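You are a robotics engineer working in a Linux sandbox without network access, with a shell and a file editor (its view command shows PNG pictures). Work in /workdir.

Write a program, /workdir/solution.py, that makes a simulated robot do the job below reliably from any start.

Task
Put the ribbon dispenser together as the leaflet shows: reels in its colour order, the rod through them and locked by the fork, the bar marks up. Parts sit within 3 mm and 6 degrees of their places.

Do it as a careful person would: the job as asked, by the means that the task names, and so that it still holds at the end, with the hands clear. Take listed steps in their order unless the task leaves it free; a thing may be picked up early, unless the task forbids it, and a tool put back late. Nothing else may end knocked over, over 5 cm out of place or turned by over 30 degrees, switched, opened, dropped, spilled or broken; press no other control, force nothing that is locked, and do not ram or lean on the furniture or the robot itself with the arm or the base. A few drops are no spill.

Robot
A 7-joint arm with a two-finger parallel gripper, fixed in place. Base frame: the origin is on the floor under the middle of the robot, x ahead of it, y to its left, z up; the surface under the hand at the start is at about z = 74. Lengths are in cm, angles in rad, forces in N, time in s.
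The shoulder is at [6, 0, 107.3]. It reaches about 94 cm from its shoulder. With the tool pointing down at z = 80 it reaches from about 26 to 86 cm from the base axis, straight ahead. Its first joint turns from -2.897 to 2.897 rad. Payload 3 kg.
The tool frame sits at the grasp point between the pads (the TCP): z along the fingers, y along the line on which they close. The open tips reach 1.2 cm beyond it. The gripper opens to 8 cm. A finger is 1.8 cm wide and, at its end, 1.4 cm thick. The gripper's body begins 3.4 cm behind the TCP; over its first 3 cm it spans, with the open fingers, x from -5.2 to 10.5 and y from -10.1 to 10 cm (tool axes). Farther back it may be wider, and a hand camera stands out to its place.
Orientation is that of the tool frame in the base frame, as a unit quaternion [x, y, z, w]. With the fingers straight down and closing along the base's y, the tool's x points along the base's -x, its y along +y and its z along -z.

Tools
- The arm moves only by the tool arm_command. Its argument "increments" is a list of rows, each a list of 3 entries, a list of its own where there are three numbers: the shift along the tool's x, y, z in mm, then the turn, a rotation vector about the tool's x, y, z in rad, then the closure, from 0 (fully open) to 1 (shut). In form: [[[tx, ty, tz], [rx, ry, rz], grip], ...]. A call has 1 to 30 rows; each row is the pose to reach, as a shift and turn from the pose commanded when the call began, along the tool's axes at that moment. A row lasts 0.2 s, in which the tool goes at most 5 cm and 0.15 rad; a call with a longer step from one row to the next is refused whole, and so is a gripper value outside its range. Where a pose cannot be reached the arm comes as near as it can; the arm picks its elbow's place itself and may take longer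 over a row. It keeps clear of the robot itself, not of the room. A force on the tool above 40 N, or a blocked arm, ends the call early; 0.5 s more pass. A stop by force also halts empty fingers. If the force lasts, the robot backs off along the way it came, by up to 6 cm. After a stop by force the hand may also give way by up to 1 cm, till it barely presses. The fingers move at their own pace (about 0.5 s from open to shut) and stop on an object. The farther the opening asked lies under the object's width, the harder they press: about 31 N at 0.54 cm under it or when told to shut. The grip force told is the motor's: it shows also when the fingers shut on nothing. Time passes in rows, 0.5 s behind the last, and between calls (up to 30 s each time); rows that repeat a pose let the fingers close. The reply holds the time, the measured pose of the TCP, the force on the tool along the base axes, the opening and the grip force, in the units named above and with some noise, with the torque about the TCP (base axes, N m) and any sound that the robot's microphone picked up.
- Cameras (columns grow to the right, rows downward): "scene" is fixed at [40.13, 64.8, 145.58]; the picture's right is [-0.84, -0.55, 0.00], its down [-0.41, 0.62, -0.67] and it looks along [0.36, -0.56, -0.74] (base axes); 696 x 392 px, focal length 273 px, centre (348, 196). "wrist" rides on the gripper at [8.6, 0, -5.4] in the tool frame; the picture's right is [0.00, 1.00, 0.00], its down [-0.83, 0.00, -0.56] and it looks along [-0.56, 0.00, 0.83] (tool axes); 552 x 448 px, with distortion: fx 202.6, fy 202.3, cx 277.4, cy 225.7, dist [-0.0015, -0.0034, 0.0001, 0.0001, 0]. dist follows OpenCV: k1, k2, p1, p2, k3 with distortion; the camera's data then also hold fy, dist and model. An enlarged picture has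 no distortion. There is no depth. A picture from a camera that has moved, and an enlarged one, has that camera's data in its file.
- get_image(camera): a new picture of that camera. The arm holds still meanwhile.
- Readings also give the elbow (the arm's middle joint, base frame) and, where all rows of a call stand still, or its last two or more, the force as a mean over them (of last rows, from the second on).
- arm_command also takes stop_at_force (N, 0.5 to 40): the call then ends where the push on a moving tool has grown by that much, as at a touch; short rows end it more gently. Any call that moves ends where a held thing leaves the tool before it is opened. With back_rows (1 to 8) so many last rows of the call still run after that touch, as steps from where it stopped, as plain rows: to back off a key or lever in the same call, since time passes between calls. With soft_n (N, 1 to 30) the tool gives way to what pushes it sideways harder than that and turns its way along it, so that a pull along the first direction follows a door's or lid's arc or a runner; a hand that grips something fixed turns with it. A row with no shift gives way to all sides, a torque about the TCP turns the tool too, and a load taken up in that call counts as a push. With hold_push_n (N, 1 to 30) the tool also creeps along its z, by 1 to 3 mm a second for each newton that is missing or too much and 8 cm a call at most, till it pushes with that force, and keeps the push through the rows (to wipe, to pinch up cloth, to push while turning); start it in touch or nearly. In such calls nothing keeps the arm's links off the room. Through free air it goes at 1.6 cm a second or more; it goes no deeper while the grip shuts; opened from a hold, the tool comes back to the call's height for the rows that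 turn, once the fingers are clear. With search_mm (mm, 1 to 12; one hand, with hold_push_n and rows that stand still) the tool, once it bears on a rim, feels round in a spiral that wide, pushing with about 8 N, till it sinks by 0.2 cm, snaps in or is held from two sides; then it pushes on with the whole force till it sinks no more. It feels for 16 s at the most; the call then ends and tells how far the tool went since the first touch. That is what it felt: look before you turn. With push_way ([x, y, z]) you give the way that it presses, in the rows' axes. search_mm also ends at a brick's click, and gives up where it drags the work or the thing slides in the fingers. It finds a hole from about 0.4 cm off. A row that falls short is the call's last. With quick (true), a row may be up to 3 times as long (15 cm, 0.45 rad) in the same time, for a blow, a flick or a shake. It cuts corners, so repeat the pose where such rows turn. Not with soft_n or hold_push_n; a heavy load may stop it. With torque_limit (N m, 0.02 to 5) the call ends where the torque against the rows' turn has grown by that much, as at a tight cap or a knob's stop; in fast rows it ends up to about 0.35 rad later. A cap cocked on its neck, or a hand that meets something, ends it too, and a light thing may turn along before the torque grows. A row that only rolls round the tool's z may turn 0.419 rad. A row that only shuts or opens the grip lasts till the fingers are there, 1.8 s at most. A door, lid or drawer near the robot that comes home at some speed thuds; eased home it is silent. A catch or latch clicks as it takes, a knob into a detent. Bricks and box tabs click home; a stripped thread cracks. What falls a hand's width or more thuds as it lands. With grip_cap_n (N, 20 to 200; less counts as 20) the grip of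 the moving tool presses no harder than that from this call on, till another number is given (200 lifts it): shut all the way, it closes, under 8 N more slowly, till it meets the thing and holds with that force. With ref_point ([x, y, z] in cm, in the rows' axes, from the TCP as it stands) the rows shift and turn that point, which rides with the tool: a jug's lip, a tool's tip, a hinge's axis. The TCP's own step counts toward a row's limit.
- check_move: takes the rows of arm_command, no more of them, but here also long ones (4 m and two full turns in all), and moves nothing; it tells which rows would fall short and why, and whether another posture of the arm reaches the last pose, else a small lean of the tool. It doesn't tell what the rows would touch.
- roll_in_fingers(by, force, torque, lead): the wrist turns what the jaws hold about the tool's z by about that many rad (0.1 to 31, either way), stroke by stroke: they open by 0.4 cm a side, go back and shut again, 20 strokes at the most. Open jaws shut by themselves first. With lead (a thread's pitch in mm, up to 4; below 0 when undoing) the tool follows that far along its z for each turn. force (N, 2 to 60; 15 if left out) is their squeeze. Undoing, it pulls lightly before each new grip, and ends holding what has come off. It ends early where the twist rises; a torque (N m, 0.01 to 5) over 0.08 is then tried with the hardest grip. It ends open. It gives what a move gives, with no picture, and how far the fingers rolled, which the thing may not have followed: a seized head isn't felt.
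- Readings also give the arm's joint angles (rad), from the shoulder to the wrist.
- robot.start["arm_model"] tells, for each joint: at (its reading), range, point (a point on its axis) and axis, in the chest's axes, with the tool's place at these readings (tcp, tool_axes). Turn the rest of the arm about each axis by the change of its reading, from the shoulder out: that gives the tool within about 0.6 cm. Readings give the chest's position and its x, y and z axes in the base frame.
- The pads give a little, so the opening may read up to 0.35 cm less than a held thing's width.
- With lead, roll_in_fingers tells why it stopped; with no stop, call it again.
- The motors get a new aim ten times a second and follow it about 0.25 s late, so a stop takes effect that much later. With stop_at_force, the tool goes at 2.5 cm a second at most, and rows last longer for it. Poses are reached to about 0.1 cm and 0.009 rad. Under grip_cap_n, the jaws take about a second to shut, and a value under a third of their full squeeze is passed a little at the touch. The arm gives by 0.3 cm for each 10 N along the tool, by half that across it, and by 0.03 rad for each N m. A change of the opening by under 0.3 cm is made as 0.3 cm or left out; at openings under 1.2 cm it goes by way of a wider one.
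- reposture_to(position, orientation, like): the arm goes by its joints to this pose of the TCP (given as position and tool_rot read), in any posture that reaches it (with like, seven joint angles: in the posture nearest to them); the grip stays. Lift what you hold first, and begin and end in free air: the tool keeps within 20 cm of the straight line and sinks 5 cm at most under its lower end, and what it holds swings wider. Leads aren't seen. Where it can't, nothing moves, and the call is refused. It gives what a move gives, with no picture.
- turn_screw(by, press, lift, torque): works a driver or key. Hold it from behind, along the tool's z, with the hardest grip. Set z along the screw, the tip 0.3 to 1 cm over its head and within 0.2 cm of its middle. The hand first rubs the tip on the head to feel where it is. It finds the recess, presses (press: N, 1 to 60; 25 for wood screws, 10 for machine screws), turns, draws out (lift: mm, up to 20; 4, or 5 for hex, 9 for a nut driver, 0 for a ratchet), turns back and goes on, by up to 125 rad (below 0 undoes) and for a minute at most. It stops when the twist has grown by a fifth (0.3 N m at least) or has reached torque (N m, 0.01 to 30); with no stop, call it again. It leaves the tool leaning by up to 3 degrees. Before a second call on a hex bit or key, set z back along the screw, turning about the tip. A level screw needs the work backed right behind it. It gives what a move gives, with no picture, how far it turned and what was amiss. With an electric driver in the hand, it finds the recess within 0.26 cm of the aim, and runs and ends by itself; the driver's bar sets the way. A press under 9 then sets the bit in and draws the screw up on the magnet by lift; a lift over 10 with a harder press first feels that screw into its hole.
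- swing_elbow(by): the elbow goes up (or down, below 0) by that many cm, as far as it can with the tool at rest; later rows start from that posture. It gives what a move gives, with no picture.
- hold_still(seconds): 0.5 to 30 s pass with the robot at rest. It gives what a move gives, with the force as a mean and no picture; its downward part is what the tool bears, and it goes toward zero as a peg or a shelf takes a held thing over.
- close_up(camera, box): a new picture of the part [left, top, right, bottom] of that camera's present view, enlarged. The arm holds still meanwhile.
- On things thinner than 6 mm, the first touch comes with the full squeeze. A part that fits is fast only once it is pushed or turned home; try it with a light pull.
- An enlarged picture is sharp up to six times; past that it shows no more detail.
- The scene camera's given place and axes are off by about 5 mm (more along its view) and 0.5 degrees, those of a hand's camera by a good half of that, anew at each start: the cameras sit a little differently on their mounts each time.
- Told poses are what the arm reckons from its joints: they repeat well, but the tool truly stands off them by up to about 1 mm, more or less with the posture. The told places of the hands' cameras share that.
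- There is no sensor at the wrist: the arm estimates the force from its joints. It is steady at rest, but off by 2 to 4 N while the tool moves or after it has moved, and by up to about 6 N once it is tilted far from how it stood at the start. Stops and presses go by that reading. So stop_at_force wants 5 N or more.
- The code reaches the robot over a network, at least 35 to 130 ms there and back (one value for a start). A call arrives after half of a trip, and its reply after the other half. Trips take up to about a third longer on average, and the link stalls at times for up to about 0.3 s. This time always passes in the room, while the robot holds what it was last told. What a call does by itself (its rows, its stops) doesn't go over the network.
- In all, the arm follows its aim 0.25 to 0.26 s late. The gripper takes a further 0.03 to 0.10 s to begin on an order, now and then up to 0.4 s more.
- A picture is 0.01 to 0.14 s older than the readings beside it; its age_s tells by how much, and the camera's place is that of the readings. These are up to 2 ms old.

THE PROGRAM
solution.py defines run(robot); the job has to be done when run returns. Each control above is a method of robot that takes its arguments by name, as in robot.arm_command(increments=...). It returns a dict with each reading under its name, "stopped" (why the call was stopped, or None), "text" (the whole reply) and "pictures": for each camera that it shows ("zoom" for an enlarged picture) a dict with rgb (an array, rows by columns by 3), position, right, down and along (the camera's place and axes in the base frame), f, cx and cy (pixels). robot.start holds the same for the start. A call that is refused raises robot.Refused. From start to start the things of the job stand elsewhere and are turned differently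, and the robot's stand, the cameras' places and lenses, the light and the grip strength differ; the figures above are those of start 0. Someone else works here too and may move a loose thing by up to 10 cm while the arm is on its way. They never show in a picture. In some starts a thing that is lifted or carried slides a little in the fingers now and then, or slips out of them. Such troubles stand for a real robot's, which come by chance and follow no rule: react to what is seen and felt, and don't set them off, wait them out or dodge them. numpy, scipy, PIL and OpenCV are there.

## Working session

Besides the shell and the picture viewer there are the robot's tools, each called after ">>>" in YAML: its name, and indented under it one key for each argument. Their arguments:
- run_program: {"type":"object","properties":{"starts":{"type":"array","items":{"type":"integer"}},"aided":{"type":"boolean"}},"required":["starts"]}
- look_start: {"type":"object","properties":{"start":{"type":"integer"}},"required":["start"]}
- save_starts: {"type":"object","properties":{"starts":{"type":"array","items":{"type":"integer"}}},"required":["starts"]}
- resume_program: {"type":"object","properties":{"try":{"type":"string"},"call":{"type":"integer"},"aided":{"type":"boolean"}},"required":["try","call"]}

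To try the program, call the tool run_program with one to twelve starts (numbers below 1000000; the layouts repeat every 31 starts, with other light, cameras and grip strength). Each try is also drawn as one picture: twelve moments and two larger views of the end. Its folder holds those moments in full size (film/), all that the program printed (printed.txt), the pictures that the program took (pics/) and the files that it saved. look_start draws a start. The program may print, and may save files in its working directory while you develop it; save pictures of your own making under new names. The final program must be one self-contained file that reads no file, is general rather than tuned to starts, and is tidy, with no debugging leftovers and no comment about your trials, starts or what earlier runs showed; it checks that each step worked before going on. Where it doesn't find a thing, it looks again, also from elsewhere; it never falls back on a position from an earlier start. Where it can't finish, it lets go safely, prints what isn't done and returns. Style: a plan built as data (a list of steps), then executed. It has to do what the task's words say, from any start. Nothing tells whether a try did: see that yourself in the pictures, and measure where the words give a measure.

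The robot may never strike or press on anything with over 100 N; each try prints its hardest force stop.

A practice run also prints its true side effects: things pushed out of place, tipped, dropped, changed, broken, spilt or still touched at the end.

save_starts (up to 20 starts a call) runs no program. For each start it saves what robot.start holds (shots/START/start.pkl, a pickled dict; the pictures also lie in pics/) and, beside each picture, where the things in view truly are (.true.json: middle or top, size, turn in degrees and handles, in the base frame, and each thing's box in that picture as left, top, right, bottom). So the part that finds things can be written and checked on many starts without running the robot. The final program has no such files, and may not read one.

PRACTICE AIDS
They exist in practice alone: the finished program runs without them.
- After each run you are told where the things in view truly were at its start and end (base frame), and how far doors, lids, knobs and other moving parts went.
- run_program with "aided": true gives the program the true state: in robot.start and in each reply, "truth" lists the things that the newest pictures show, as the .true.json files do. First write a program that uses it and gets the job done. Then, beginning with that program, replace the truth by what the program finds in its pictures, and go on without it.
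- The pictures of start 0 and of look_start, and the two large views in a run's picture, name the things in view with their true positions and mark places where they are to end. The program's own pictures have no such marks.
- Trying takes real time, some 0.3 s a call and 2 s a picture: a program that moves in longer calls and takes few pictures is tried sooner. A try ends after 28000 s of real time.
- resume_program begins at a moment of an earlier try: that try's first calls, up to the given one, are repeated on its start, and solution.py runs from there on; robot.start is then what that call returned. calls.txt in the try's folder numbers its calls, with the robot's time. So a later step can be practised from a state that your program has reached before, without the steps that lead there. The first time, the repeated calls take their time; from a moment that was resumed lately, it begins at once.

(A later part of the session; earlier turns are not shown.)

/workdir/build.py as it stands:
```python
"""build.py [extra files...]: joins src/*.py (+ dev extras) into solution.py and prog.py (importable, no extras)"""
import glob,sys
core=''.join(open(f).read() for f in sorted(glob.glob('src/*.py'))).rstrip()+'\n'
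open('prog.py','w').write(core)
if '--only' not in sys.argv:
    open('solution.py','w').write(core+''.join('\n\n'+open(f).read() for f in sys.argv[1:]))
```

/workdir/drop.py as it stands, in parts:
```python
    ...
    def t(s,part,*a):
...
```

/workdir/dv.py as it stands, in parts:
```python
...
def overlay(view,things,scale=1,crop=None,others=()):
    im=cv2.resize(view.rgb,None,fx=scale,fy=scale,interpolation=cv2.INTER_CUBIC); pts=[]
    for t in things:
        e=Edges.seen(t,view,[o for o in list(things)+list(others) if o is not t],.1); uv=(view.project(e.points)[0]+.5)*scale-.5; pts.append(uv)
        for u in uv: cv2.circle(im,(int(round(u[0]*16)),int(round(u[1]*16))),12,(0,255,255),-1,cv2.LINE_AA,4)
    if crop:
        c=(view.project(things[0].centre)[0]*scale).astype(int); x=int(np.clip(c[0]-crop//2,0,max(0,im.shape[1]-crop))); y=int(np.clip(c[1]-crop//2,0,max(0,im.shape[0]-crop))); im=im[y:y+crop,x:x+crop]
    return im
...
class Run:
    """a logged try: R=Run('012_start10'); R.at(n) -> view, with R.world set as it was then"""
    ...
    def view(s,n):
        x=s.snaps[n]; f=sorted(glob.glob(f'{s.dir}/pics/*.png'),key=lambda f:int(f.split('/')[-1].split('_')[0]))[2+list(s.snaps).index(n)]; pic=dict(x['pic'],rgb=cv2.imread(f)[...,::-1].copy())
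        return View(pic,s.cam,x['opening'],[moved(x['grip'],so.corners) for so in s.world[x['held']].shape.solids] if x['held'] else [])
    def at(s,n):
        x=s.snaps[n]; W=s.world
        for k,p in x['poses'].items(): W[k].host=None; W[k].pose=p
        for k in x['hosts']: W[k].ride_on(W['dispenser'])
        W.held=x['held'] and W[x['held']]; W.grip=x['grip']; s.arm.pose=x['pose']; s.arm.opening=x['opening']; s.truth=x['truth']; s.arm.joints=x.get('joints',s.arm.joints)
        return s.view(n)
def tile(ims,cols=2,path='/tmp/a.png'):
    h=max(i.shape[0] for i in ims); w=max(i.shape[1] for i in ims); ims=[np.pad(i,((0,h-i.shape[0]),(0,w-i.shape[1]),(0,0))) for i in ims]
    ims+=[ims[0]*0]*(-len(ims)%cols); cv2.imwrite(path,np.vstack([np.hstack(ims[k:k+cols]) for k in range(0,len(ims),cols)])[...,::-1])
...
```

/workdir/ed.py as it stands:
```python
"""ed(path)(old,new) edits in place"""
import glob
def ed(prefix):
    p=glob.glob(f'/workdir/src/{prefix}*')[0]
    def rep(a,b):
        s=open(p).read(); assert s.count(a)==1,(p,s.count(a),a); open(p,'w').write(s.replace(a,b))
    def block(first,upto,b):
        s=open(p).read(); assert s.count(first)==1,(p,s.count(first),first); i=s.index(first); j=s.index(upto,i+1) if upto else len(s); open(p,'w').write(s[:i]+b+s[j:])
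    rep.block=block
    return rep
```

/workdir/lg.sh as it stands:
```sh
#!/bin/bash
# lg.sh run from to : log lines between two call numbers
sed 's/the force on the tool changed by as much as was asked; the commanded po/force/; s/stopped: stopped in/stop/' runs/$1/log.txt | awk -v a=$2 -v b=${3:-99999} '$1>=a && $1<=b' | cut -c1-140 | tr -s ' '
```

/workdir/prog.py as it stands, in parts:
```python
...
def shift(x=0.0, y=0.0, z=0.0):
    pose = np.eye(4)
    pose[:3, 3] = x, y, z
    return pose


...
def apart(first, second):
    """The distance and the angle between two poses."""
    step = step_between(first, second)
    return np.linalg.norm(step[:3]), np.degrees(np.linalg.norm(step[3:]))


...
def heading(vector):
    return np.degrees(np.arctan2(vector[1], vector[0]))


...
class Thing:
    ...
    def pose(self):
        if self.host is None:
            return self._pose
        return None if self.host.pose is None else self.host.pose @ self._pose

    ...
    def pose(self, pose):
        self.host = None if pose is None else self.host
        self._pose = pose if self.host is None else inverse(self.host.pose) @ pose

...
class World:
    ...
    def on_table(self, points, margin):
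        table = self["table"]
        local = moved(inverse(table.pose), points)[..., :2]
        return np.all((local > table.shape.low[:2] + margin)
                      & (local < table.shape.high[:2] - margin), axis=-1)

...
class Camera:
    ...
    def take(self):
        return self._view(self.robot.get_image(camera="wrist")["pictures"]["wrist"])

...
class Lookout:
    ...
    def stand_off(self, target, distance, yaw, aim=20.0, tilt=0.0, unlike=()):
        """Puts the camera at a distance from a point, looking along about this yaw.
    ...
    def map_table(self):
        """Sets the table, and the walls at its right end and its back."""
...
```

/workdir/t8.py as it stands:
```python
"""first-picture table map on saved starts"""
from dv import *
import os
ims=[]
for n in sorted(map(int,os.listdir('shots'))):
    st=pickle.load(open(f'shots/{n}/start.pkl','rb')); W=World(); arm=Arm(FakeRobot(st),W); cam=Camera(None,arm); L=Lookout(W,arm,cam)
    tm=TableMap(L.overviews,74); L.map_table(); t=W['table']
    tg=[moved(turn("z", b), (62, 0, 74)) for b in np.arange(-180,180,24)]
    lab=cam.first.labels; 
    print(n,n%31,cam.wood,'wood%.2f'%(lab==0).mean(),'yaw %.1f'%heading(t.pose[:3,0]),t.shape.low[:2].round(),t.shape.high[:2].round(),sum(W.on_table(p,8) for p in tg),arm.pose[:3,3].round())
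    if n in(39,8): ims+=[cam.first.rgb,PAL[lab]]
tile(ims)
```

View /tmp/a.png

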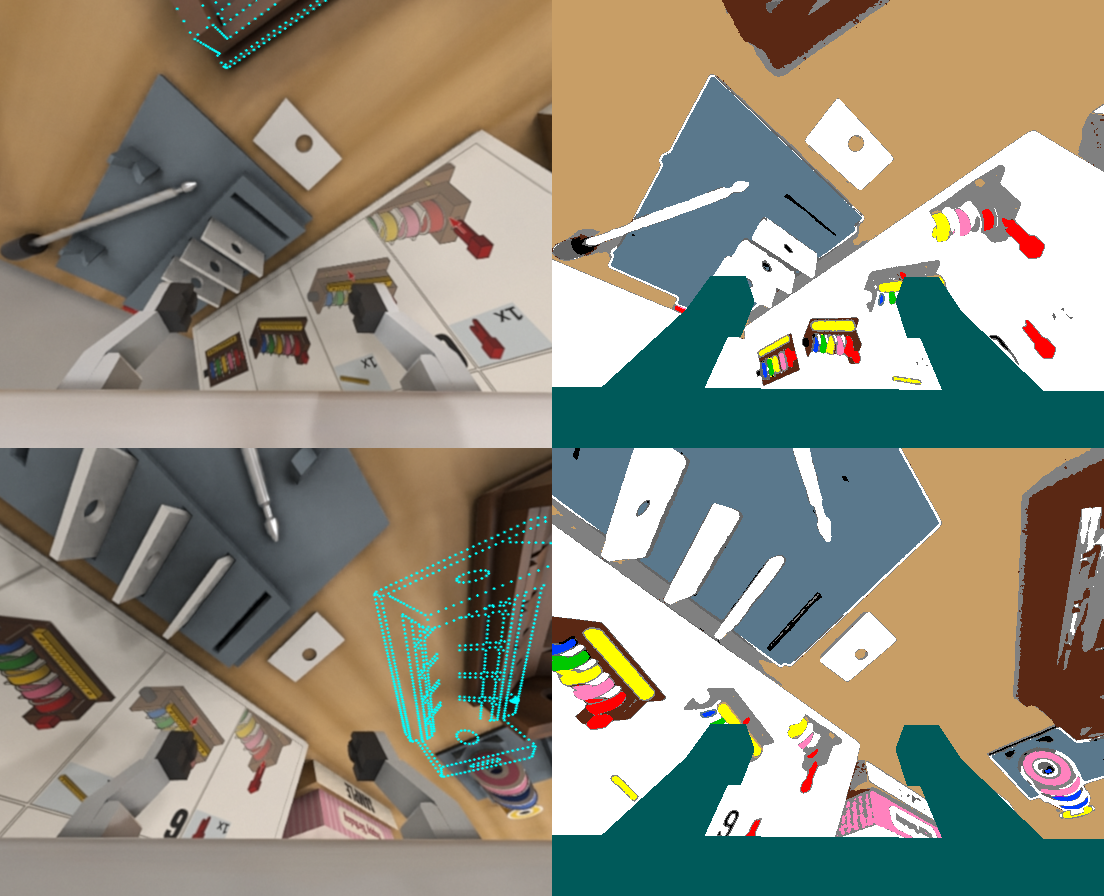

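```bash
cd /workdir && sed -i 's/cam=Camera(None,arm)/cam=Camera(FakeRobot(st),arm)/' t8.py && python3 t8.py
```

```text
0 0 [192. 153. 104.] wood0.35 yaw 0.0 [ 24. -32.] [82. 42.] 2 [ 41. -15. 108.]
1 1 [185. 136.  80.] wood0.43 yaw 0.0 [ 28. -31.] [107. 128.] 3 [ 39.  29. 109.]
2 2 [173. 134.  84.] wood0.37 yaw 45.0 [ 29. -52.] [108.  36.] 3 [ 38.  37. 107.]
3 3 [163. 128.  82.] wood0.38 yaw 0.6 [ 28. -32.] [104.  83.] 3 [ 47.  -8. 109.]
4 4 [173. 115.  66.] wood0.35 yaw 45.6 [ 28. -42.] [90. 27.] 2 [ 36.  32. 103.]
5 5 [179. 142.  90.] wood0.22 yaw 45.0 [ 29. -41.] [89. 10.] 1 [ 39.  -0. 107.]
6 6 [166. 123.  73.] wood0.33 yaw 0.0 [ 24. -41.] [84. 43.] 2 [ 35. -19. 106.]
7 7 [165. 124.  84.] wood0.52 yaw 0.0 [ 25. -52.] [102.  82.] 4 [ 43. -10. 108.]
8 8 [170. 132.  87.] wood0.42 yaw 0.2 [ 33. -42.] [104.  71.] 3 [ 50. -13. 103.]
9 9 [176. 135.  84.] wood0.38 yaw 45.0 [ 29. -45.] [106.  47.] 4 [ 25.  41. 106.]
10 10 [149. 113.  66.] wood0.35 yaw 45.0 [ 29. -42.] [96. 21.] 1 [ 44.  27. 103.]
11 11 [161. 120.  71.] wood0.33 yaw 45.0 [ 29. -41.] [107.  46.] 2 [ 23.  36. 107.]
12 12 [139. 106.  67.] wood0.43 yaw -0.4 [ 36. -40.] [101.  87.] 3 [ 55.   2. 108.]
13 13 [166. 121.  72.] wood0.52 yaw 0.0 [ 36. -47.] [103.  81.] 4 [ 53.   2. 102.]
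14 14 [168. 123.  74.] wood0.40 yaw 44.8 [ 29. -41.] [97. 22.] 1 [ 40.  27. 100.]
15 15 [183. 141.  93.] wood0.37 yaw 0.6 [ 34. -31.] [104.  83.] 3 [ 53.  -4. 109.]
16 16 [152. 118.  75.] wood0.23 yaw 0.0 [ 24. -36.] [86. 38.] 2 [ 31. -27. 108.]
17 17 [186. 151. 101.] wood0.22 yaw 45.0 [ 29. -42.] [90.  7.] 1 [ 41.  -1. 106.]
18 18 [180. 133.  81.] wood0.40 yaw 45.0 [ 28. -51.] [107.  63.] 4 [ 10.  47. 108.]
19 19 [172. 134.  87.] wood0.21 yaw -0.2 [ 23. -36.] [102.  80.] 3 [ 28. -27. 110.]
39 8 [139. 105.  66.] wood0.29 yaw 0.0 [ 24. -41.] [68. 24.] 0 [ 37. -31. 106.]
62 0 [167. 124.  79.] wood0.35 yaw 0.2 [ 28. -31.] [71. 28.] 2 [ 45. -20. 102.]
63 1 [175. 134.  84.] wood0.34 yaw 0.0 [ 28. -32.] [109. 104.] 3 [ 38.   1. 109.]
64 2 [160. 123.  78.] wood0.39 yaw 44.8 [ 29. -50.] [107.  50.] 4 [ 22.  40. 106.]
65 3 [187. 146.  94.] wood0.55 yaw 0.0 [ 30. -30.] [102.  96.] 3 [ 47.  13. 101.]
66 4 [164. 127.  80.] wood0.25 yaw 45.2 [ 29. -41.] [88. 12.] 1 [ 42.   8. 105.]
67 5 [165. 129.  83.] wood0.39 yaw 45.2 [ 29. -41.] [90. 34.] 2 [ 33.  40. 100.]
68 6 [143. 109.  68.] wood0.55 yaw -0.8 [ 30. -40.] [103.  97.] 3 [ 47.  10. 103.]
69 7 [160. 120.  77.] wood0.52 yaw 0.0 [ 30. -50.] [101.  68.] 4 [ 46. -14. 101.]
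70 8 [178. 128.  78.] wood0.23 yaw -0.8 [ 23. -41.] [63. 27.] 0 [ 28. -30. 101.]
71 9 [151. 116.  77.] wood0.42 yaw 45.8 [ 28. -47.] [109.  25.] 3 [41. 38. 99.]
72 10 [199. 143.  84.] wood0.33 yaw 44.8 [ 28. -41.] [106.  57.] 3 [  4.  38. 101.]
73 11 [170. 125.  74.] wood0.41 yaw 45.0 [ 29. -41.] [106.  63.] 3 [ 14.  50. 108.]
74 12 [171. 134.  87.] wood0.37 yaw -0.2 [ 32. -41.] [103.  76.] 3 [ 51. -14. 109.]
75 13 [140. 109.  74.] wood0.46 yaw 0.6 [ 26. -52.] [103.  72.] 4 [ 44. -19. 109.]
76 14 [191. 142.  89.] wood0.33 yaw 45.0 [ 29. -41.] [108.  47.] 3 [ 20.  35. 107.]
77 15 [175. 131.  82.] wood0.38 yaw -0.4 [ 36. -31.] [104.  83.] 3 [ 54.  -3. 107.]
78 16 [162. 130.  87.] wood0.38 yaw -0.8 [ 27. -36.] [86. 31.] 2 [ 45. -19. 104.]
79 17 [192. 150.  94.] wood0.27 yaw 45.6 [ 28. -41.] [88.  6.] 1 [ 41.   5. 100.]
80 18 [198. 160. 104.] wood0.22 yaw 45.2 [ 28. -51.] [89.  4.] 2 [ 44.  -4. 108.]
93 0 [140. 108.  70.] wood0.38 yaw 0.2 [ 29. -32.] [72. 29.] 2 [ 45. -18. 100.]
94 1 [156. 121.  76.] wood0.45 yaw 0.0 [ 28. -32.] [108. 114.] 3 [ 39.  17. 104.]
95 2 [166. 131.  83.] wood0.27 yaw 44.8 [ 29. -51.] [97.  9.] 2 [ 44.   5. 106.]
96 3 [152. 122.  71.] wood0.52 yaw -0.4 [ 34. -30.] [103.  97.] 3 [ 51.  15. 101.]
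97 4 [170. 126.  81.] wood0.37 yaw 45.2 [ 29. -41.] [110.  71.] 3 [  4.  50. 108.]
98 5 [174. 129.  81.] wood0.33 yaw 45.2 [ 28. -42.] [91. 20.] 2 [ 43.  23. 105.]
99 6 [168. 129.  84.] wood0.38 yaw 0.0 [ 24. -40.] [103.  84.] 3 [ 38. -13. 108.]
100 7 [136. 103.  63.] wood0.51 yaw 0.2 [ 26. -52.] [105.  71.] 4 [ 43. -17. 103.]
101 8 [175. 143.  89.] wood0.23 yaw -0.2 [ 23. -41.] [63. 38.] 0 [ 30. -28. 108.]
102 9 [168. 133.  86.] wood0.35 yaw 45.0 [ 29. -47.] [90.  6.] 2 [ 47.  12. 100.]
103 10 [181. 142.  92.] wood0.33 yaw 45.0 [ 29. -41.] [95. 17.] 1 [ 38.  17. 100.]
104 11 [151. 119.  78.] wood0.35 yaw 45.0 [ 29. -42.] [95. 17.] 1 [ 44.  21. 102.]
105 12 [173. 135.  88.] wood0.53 yaw 0.0 [ 24. -40.] [104. 122.] 3 [ 41.  27. 108.]
106 13 [184. 143.  92.] wood0.27 yaw 0.0 [ 24. -52.] [84. 32.] 3 [ 33. -35. 110.]
107 14 [168. 126.  76.] wood0.35 yaw 45.0 [ 29. -42.] [93. 20.] 1 [ 48.  27. 104.]
108 15 [184. 142.  92.] wood0.56 yaw 0.0 [ 26. -30.] [103.  95.] 3 [ 42.   9. 100.]
109 16 [192. 141.  87.] wood0.54 yaw -0.2 [ 29. -35.] [103. 117.] 3 [ 47.  27. 108.]
110 17 [191. 146.  92.] wood0.38 yaw 44.6 [ 28. -41.] [89. 47.] 2 [ 21.  41. 101.]
111 18 [149. 112.  68.] wood0.27 yaw 45.0 [ 29. -51.] [89.  7.] 2 [ 43.   4. 105.]
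112 19 [152. 114.  72.] wood0.22 yaw 0.0 [ 24. -36.] [68. 41.] 0 [ 25. -22. 103.]
```

```bash
cd /workdir && python3 - <<'E'
from ed import ed
r=ed('70')
r('''        views = [] if self.rounds else self.overviews
        while True:
            if not self.rounds:
                self.map_table()
            targets.sort(key=lambda point: (not world.on_table(point, 8),
                                            np.linalg.norm(point - self.arm.pose[:3, 3])))
            if not world.on_table(targets[0], 8):
                break
            target = targets.pop(0)
            with suppress(Trouble):
                self.stand_off(target, distance, heading(target), aim=25)
                views.append(self.camera.take())
        self.overviews, self.rounds = views, self.rounds + 1
''','''        views = [] if self.rounds else self.overviews

        def is_off(point):   # the table may go on behind what stands on it
            return not any(world.on_table(point * (part, part, 1), 8) for part in (1, 0.85, 0.7))

        while True:
            if not self.rounds:
                self.map_table()
            targets.sort(key=lambda point: (is_off(point), apart(shift(*point), self.arm.pose)[0]))
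            if is_off(targets[0]):
                break
            target = targets.pop(0)
            with suppress(Trouble):
                self.stand_off(target, distance, heading(target), aim=25)
                views.append(self.camera.take())
        self.overviews, self.rounds = views or self.overviews, self.rounds + 1
''')
r=ed('30')
r("np.degrees(np.arccos(min(cosine, 1))))","np.degrees(np.arccos(np.clip(cosine, -1, 1))))")
E
./lg.sh 021_start34 0 330 | grep -v 'not located' | head -120
```

```text
 0 0 survey
 6 7 stock, missing []
 10 19 find dispenser [62.08 14.63 77.2 ] err[-0.22 0.13 -0. ] q0.16(e0.41)/1 [8, 10]
 18 33 calibrated [-0.1 0.08 0.12 0.05 -0.03 -0.1 ] table 73.98
 18 33 stock, missing []
 21 68 order ['red', 'pink', 'yellow', 'green', 'blue']
 21 68 INSTALL divider 1
 25 73 find divider 1 [76.8 -3.4 76.73] err[ 0. 0. -0.07] q0.33(e0.65)/5 [23, 25]
 25 73 take w6.70 c0.0 0/0 r0.48
 28 82 confirm [76.79 -3.4 76.71] err[-0.01 0. -0.09] q0.65(e0.84)
 32 90 took 6.61
 34 93 DROPPED divider 1 [72.09 2.03 83.23]
 34 93 !! install dropped
 34 93 INSTALL divider 1
 38 98 find divider 1 [72.07 1.97 75.98] err[-0.03 -0.03 -0.02] q0.50(e0.74)/1 [36, 38]
 38 98 take w6.70 c0.0 0/-0 r0.65
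 41 104 confirm [72.08 1.98 75.98] err[-0.02 -0.02 -0.02] q0.65(e0.84)
 45 112 took 6.65
 45 112 insert -0/0 r0.45
 47 114 grip [-0.05 -0.03 -0.04] [-0.2 0.4 0.3] q0.44(e0.71) [-0.02 0.08 0. ]
 47 114 disp [61.8 15.77 73.98] yaw 50.10 q0.43(e0.66)
 49 116 grip [-0.06 -0.03 -0.04] [-0.2 0.2 0.1] q0.32(e0.61) [-0.04 -0.01 -0.03]
 53 123 INSTALL divider 1
 57 127 find divider 1 [58.76 12.06 77.49] err[0.26 0.26 0.09] q0.54(e0.75)/1 [55, 57]
 57 127 misses [ 0.11 0.34 168.42] [ 0.34 -0.04 0.11]
 57 127 take w0.40 c0.4 -58/12 r0.24
 63 138 confirm [58.75 12.06 77.5 ] err[0.25 0.26 0.1 ] q0.95(e0.98)
 67 145 stop row 3: forces [60.69, 10.18, 78.9] [-0.9, 2.6, -1.1]
 70 149 !! _take the divider 1 is caught
 70 149 INSTALL divider 1
 77 158 find divider 1 [58.94 12.48 77.53] err[0.24 0.28 0.13] q0.38(e0.68)/1 [75, 77]
 77 158 misses [ 0.15 0.4 168.35] [ 0.4 -0.03 0.15]
 77 158 take w0.40 c0.4 48/-12 r0.16
 80 166 !! confirm the divider 1 is no longer where it was
 80 166 INSTALL divider 1
 85 174 find divider 1 [58.96 12.44 77.49] err[0.26 0.24 0.09] q0.49(e0.76)/1 [83, 85]
 85 174 misses [ 0.11 0.39 169.03] [ 0.38 -0.06 0.11]
 85 174 take w0.40 c0.4 -38/11 r0.16
 88 181 confirm [58.94 12.42 77.55] err[0.24 0.22 0.15] q0.91(e0.95)
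 90 185 stop row 13: force [60.66, 10.47, 79.18] [-2.3, 0.9, -0.9]
 91 186 stop row 1: the force on the tool passed its limit at 40 N (the readings are from af [60.67, 10.43, 79.26] [-0.3, 2.2, 2.3]
 93 189 !! _take the fingers didn't close on the divider 1
 93 189 INSTALL divider 1
 98 195 find divider 1 [59.2 12.53 77.45] err[0.3 0.23 0.05] q0.42(e0.71)/1 [96, 98]
 98 195 misses [ 0.07 0.41 168.87] [ 0.4 -0.09 0.07]
 98 195 take w0.40 c0.4 49/11 r0.18
 102 205 !! confirm the divider 1 is no longer where it was
 102 205 INSTALL divider 1
 109 218 find divider 1 [59.19 12.52 77.47] err[0.29 0.22 0.07] q0.48(e0.74)/1 [107, 109]
 109 218 misses [ 0.09 0.39 168.98] [ 0.38 -0.08 0.09]
 109 218 take w0.40 c0.4 -49/-11 r0.18
 113 226 confirm [59.19 12.56 77.43] err[0.29 0.26 0.03] q0.92(e0.96)
 115 231 stop row 13: force [56.97, 14.14, 79.1] [-2.4, -0.8, 4.1]
 117 234 !! _take the fingers didn't close on the divider 1
 117 234 INSTALL divider 1
 123 243 find divider 1 [59.12 12.46 77.52] err[0.22 0.26 0.12] q0.42(e0.72)/1 [121, 123]
 123 243 misses [ 0.14 0.3 168.99] [ 0.29 -0.07 0.14]
 123 243 take w0.40 c0.4 -68/-11 r0.30
 129 254 confirm [59.09 12.49 77.51] err[0.19 0.29 0.11] q0.88(e0.96)
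 133 260 stop row 2: forces [56.68, 14.13, 78.77] [-5.2, -1.1, 3.3]
 135 264 !! _take the divider 1 is caught
 135 264 INSTALL divider 1
 142 274 find divider 1 [59.28 12.71 77.34] err[ 0.28 0.31 -0.06] q0.42(e0.73)/1 [140, 142]
 142 274 misses [ -0.04 0.4 170.49] [ 0.39 -0.12 -0.04]
 142 274 take w0.40 c0.5 29/-10 r0.19
 146 285 !! confirm the divider 1 is no longer where it was
 146 285 INSTALL divider 1
 151 293 find divider 1 [59.25 12.72 77.51] err[0.25 0.32 0.11] q0.44(e0.73)/1 [149, 151]
 151 293 misses [ 0.13 0.4 168.81] [ 0.4 -0.05 0.13]
 151 293 take w0.40 c0.4 29/11 r0.15
 156 304 !! confirm the divider 1 is no longer where it was
 156 304 INSTALL divider 1
 163 314 find divider 1 [59.23 12.71 77.48] err[0.23 0.31 0.08] q0.42(e0.73)/1 [161, 163]
 163 314 misses [ 0.1 0.39 169.19] [ 0.39 -0.06 0.1 ]
 163 314 take w0.40 c0.5 29/11 r0.13
 167 322 !! confirm the divider 1 is no longer where it was
 167 322 INSTALL divider 1
 173 331 find divider 1 [59.25 12.74 77.53] err[0.25 0.34 0.13] q0.41(e0.72)/1 [171, 173]
 173 331 misses [ 0.14 0.4 168.77] [ 0.39 -0.07 0.14]
 173 331 take w0.40 c0.4 19/-11 r0.20
 176 339 !! confirm the divider 1 is no longer where it was
 176 339 INSTALL divider 1
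 181 347 find divider 1 [59.26 12.73 77.41] err[0.26 0.33 0.01] q0.41(e0.71)/1 [179, 181]
 181 347 misses [ 0.03 0.41 169.28] [ 0.4 -0.08 0.03]
 181 347 take w0.40 c0.4 49/-11 r0.20
 185 359 !! confirm the divider 1 is no longer where it was
 185 359 INSTALL divider 1
 190 368 find divider 1 [59.27 12.7 77.47] err[0.27 0.3 0.07] q0.43(e0.72)/1 [188, 190]
 190 368 misses [ 0.08 0.41 169.07] [ 0.4 -0.1 0.08]
 190 368 take w0.40 c0.4 -38/11 r0.18
 193 375 confirm [59.24 12.72 77.46] err[0.24 0.32 0.06] q0.96(e0.98)
 197 382 stop row 3: forces [60.82, 10.64, 78.95] [-1.1, 3.6, -0.2]
 200 386 !! _take the divider 1 is caught
 200 386 INSTALL divider 1
 205 393 find divider 1 [59.29 12.86 77.43] err[0.29 0.26 0.03] q0.42(e0.72)/1 [203, 205]
 205 393 misses [ 0.05 0.39 168.97] [ 0.39 -0.08 0.05]
 205 393 take w0.40 c0.4 -50/-11 r0.19
 209 402 confirm [59.28 12.9 77.39] err[ 0.28 0.3 -0.01] q0.92(e0.96)
 211 406 stop row 13: force [57.06, 14.54, 78.97] [-0.9, -2.0, 2.2]
 213 408 stop row 2: forces [56.92, 14.54, 78.9] [-0.2, 2.3, 2.9]
 216 412 !! _take the divider 1 is caught
 216 412 INSTALL divider 1
 222 421 find divider 1 [59.34 13.07 77.48] err[0.24 0.27 0.08] q0.54(e0.76)/1 [220, 222]
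 222 421 misses [ 0.1 0.4 168.65] [ 0.39 -0.09 0.1 ]
 222 421 take w0.40 c0.4 11/11 r0.21
 225 428 confirm [59.34 13.11 77.41] err[0.24 0.31 0.01] q0.36(e0.71)
 229 435 stop row 3: forces [57.12, 14.41, 79.02] [-5.6, -2.7, -0.8]
 231 438 !! _take the divider 1 is caught
 231 438 INSTALL divider 1
 236 444 find divider 1 [59.45 13.23 77.45] err[0.25 0.33 0.05] q0.50(e0.76)/1 [234, 236]
 236 444 misses [ 0.07 0.42 168.63] [ 0.41 -0.1 0.07]
 236 444 take w0.40 c0.4 -66/11 r0.30
 242 455 confirm [59.44 13.22 77.5 ] err[0.24 0.32 0.1 ] q0.87(e0.96)
 244 459 stop row 13: force [61.3, 11.12, 78.89] [-0.4, 1.2, 0.3]
 246 462 stop row 2: forces [61.24, 11.02, 78.83] [-2.9, 0.8, 0.7]
 248 465 !! _take the divider 1 is caught
 248 465 INSTALL divider 1
 256 475 find divider 1 [59.6 13.43 77.46] err[0.3 0.23 0.06] q0.47(e0.73)/1 [254, 256]
 256 475 misses [ 0.08 0.41 168.86] [ 0.41 -0.06 0.08]
 256 475 take w0.40 c0.5 29/-11 r0.12
```

```bash
cd /workdir && python3 build.py --only && cat > /tmp/q.py <<'E'
import sys; sys.path.insert(0,'/workdir')
from dv import *
R=Run('021_start34'); ims=[]
for n,nn in ((38,41),(49,49),(55,63),(57,63),(63,63),(88,88)):
    R.at(nn); D=R.world['divider 1']; v=R.view(n)
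    big=n in(38,55,57)
    im=cv2.resize(v.rgb,None,fx=3 if big else 1,fy=3 if big else 1,interpolation=cv2.INTER_CUBIC)
    o=overlay(v,[D],3 if big else 1,448,[R.world['dispenser']]); ims.append(o)
    print(n,[ (t['centre'],t.get('yaw'),t.get('tilt')) for t in R.snaps[n]['truth'] if 'divider' in t['name'] and np.linalg.norm(t['centre']-D.centre)<2])
tile(ims,3)
E
python3 /tmp/q.py; sed -n 1,130p src/25_kinds.py
```

```text
38 [([72.1, 2.0, 76.0], -96.0, 0)]
49 []
55 [([58.5, 11.8, 77.4], -130.0, 0)]
57 [([58.5, 11.8, 77.4], -130.0, 0)]
63 [([58.5, 11.8, 77.4], -130.0, 0)]
88 [([58.7, 12.2, 77.4], -132.0, 0)]
# ------------------------------------------------------------------------------------ kinds

PAD = np.array([(x, 0, z) for x in np.linspace(-0.85, 0.85, 18)
                for z in np.linspace(-0.55, 1.15, 18)])


@dataclass(eq=False)
class Grip:
    tool: np.ndarray    # the tool's pose in the thing's frame
    width: float
    cost: float
    seats: bool         # it holds the thing exactly enough to put it into its seat


@dataclass
class Pinch:
    """Two opposite sides of a box, by which the fingers can hold a thing near some spots."""
    axis: int
    sides: Solid
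    spots: list
    cost: float = 0.0
    seats: bool = False
    leans: range = range(0, 360, 10)        # from where the fingers come; 0 is the thing's top
    asides: tuple = (-0.45, 0, 0.45)        # how far from the pads' middle a spot may lie
    depths: tuple = (0.3, 0.6, 0.85, 1.1)   # and how far beyond the TCP

    def grips(self):
        low, high = self.sides.corners.min(0), self.sides.corners.max(0)
        closing = [turn("z", -90), SAME, turn("x", 90)][self.axis] @ turn("y", 180)
        choices = itertools.product(self.spots, self.leans, (0, 180), self.asides, self.depths)
        tools = [shift(*spot) @ closing @ turn("y", lean) @ turn("z", flip) @ shift(aside, 0, -depth)
                 for spot, lean, flip, aside, depth in choices]
        pads = np.array([moved(tool, PAD) for tool in tools])
        holds = np.all((pads >= low) & (pads <= high), axis=2).mean(1)
        return [Grip(tool, (high - low)[self.axis], self.cost - np.log(hold), self.seats)
                for tool, hold in zip(tools, holds / holds.max()) if hold > 0.07]


@dataclass(eq=False)
class Kind:
    """What is known beforehand of one kind of thing."""
    shape: Shape
    tell: str                     # the colour that gives it away
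    rests: tuple = (np.eye(4),)   # the ways it can lie on a flat top, the handiest first
    twins: tuple = (np.eye(4),)   # moves after which it looks much the same
    anchor: np.ndarray = None     # where that colour is, if not all over
    level: bool = False           # it always stands flat on the table
    round: bool = False           # it is the same all round its x axis
    reversible: bool = True       # it is the same after half a turn about its z axis
    pinches: tuple = ()

    def __post_init__(self):
        self.anchor = self.shape.centre if self.anchor is None else self.anchor
        self.rests = [raised(rest, -moved(rest, self.shape.corners)[:, 2].min())
                      for rest in self.rests]

    @cached_property
    def grips(self):
        return [grip for pinch in self.pinches for grip in pinch.grips()]

    def alike(self, pose):
        """The poses that can't be told from this one."""
        poses = [pose, pose @ turn("z", 180)] if self.reversible else [pose]
        if not self.round:
            return poses
        return [each @ turn("x", spin - heading(each[2, [2, 1]]))
                for each in poses for spin in range(0, 360, 15)]


def about(point, rotation):
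    return shift(*point) @ rotation @ shift(*-np.array(point))


def along(axis, *places):
    return [axis * place for place in places]


SAME = np.eye(4)
DISPENSER = Kind(dispenser_shape(), "walnut", level=True,
                 twins=(SAME, about((-0.7, -1.1, 0), turn("z", 180))))
BOARD = Kind(board_shape(), "slate", twins=(SAME, turn("z", 180)), level=True)
TRAY = Kind(tray_shape(), "slate", twins=(SAME, turn("z", 90)), level=True)
LEAFLET = Kind(leaflet_shape(), "walnut", anchor=moved(PAGE, (10, 6.7, 0)), level=True)

SQUARE = {"leans": (0,), "asides": (0,)}
BY_CORNER = {"asides": (-0.9, 0.9), "depths": (1.2,)}   # with the very corners of the fingertips
SLAB = box(0.2, 3.35, 2)
DIVIDER = Kind(
    divider_shape(), "pale", rests=(SAME, turn("y", 90), turn("x", 90)),
    twins=(SAME, turn("y", 180)),
    pinches=(Pinch(1, SLAB, along(Z, 1.2), seats=True, **SQUARE),
             Pinch(1, SLAB, along(Z, 1.2), 0.4, seats=True, leans=(-20, -10, 10, 20), asides=(0,)),
             Pinch(0, SLAB, along(Z, 1.6), 0.6, seats=True, **SQUARE),
             Pinch(1, SLAB, along(Z, -1.2, 0, 1.2), 0.3),
             Pinch(1, SLAB, [(x, 0, z) for x in (-0.09, 0.09) for z in (0, 1)], 0.5, **BY_CORNER),
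             Pinch(2, SLAB, along(Y, -2.4, 0, 2.4), 0.6),
             Pinch(0, SLAB, [(0, y, z) for y in (-2.4, 0, 2.4) for z in (-1.2, 1.6)], 0.3,
                   depths=(0.4, 0.9))))
REEL_PINCHES = (Pinch(1, box(0.96, 2.54, 0.5), along(X, 0), seats=True, depths=(0.6,), **SQUARE),
                Pinch(1, box(0.96, 2.54, 0.5), along(X, -0.4, 0, 0.4), 0.2, depths=(0.3, 0.6)),
                Pinch(0, box(1.1, 2, 2), along(Z, 1.6), 0.4, **SQUARE))
REELS = {colour: Kind(reel_shape(colour), colour, rests=(SAME, turn("y", 90)), round=True,
                      pinches=REEL_PINCHES) for colour in RIBBONS}
SHAFT = box(8.9, 0.43, 0.3)
ROD = Kind(
    rod_shape(), "black", rests=(turn("y", -2.2),), anchor=10.3 * X, round=True, reversible=False,
    pinches=(Pinch(1, SHAFT, along(X, 7.4, 5, 2.6), seats=True, depths=(0.3,), **SQUARE),
             Pinch(1, SHAFT, along(X, 7.4, 5, 1, -4), 0.2, depths=(0.6, 0.85)),
             Pinch(1, box((8.9, 11.7), 1.2, 0.4), along(X, 10.3), 0.4, depths=(0.3, 0.6)),
             Pinch(0, box((8.9, 11.7), 0.9, (0.5, 1.2)), [(10.3, 0, 0.9)], 1.0, depths=(0.9,),
                   **SQUARE)))
FORK = Kind(
    fork_shape(), "red", rests=(turn("y", 90), turn("x", 90), turn("y", 180), SAME),
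    twins=(SAME, turn("x", 180)),
    pinches=(Pinch(0, box(0.65, 1.2, (0.8, 2.6)), along(Z, 1.7), seats=True),
             Pinch(1, box(0.65, 1.2, (0.8, 2.6)), along(Z, 1.7, 2.1), 0.2, seats=True),
             Pinch(1, box(0.21, 1.2, (-2.35, 0.8)), along(Z, -1.2), 1.0),
             Pinch(2, box(0.21, 1.0, 2.6), along(X, 0), 1.0)))
BAR = Kind(
    bar_shape(), "yellow", rests=(SAME, turn("y", 90), turn("x", 90)),
    twins=[turn("x", roll) for roll in (0, 90, 180, 270)],
    pinches=(Pinch(1, box(8.5, 0.9, 0.7), along(Z, 0.7), seats=True, depths=(0.8,), **SQUARE),
             *(Pinch(axis, box(8.5, 0.9, 0.7), along(X, -6, 0, 6), 0.2) for axis in (1, 2))))

DIVIDERS = [f"divider {number}" for number in (1, 2, 3, 4)]
CAST = [("dispenser", DISPENSER), ("leaflet", LEAFLET), ("board", BOARD), ("tray", TRAY),
        ("bar", BAR), *((f"{colour} reel", REELS[colour]) for colour in RIBBONS),
        *((name, DIVIDER) for name in DIVIDERS), ("rod", ROD), ("fork", FORK)]
```

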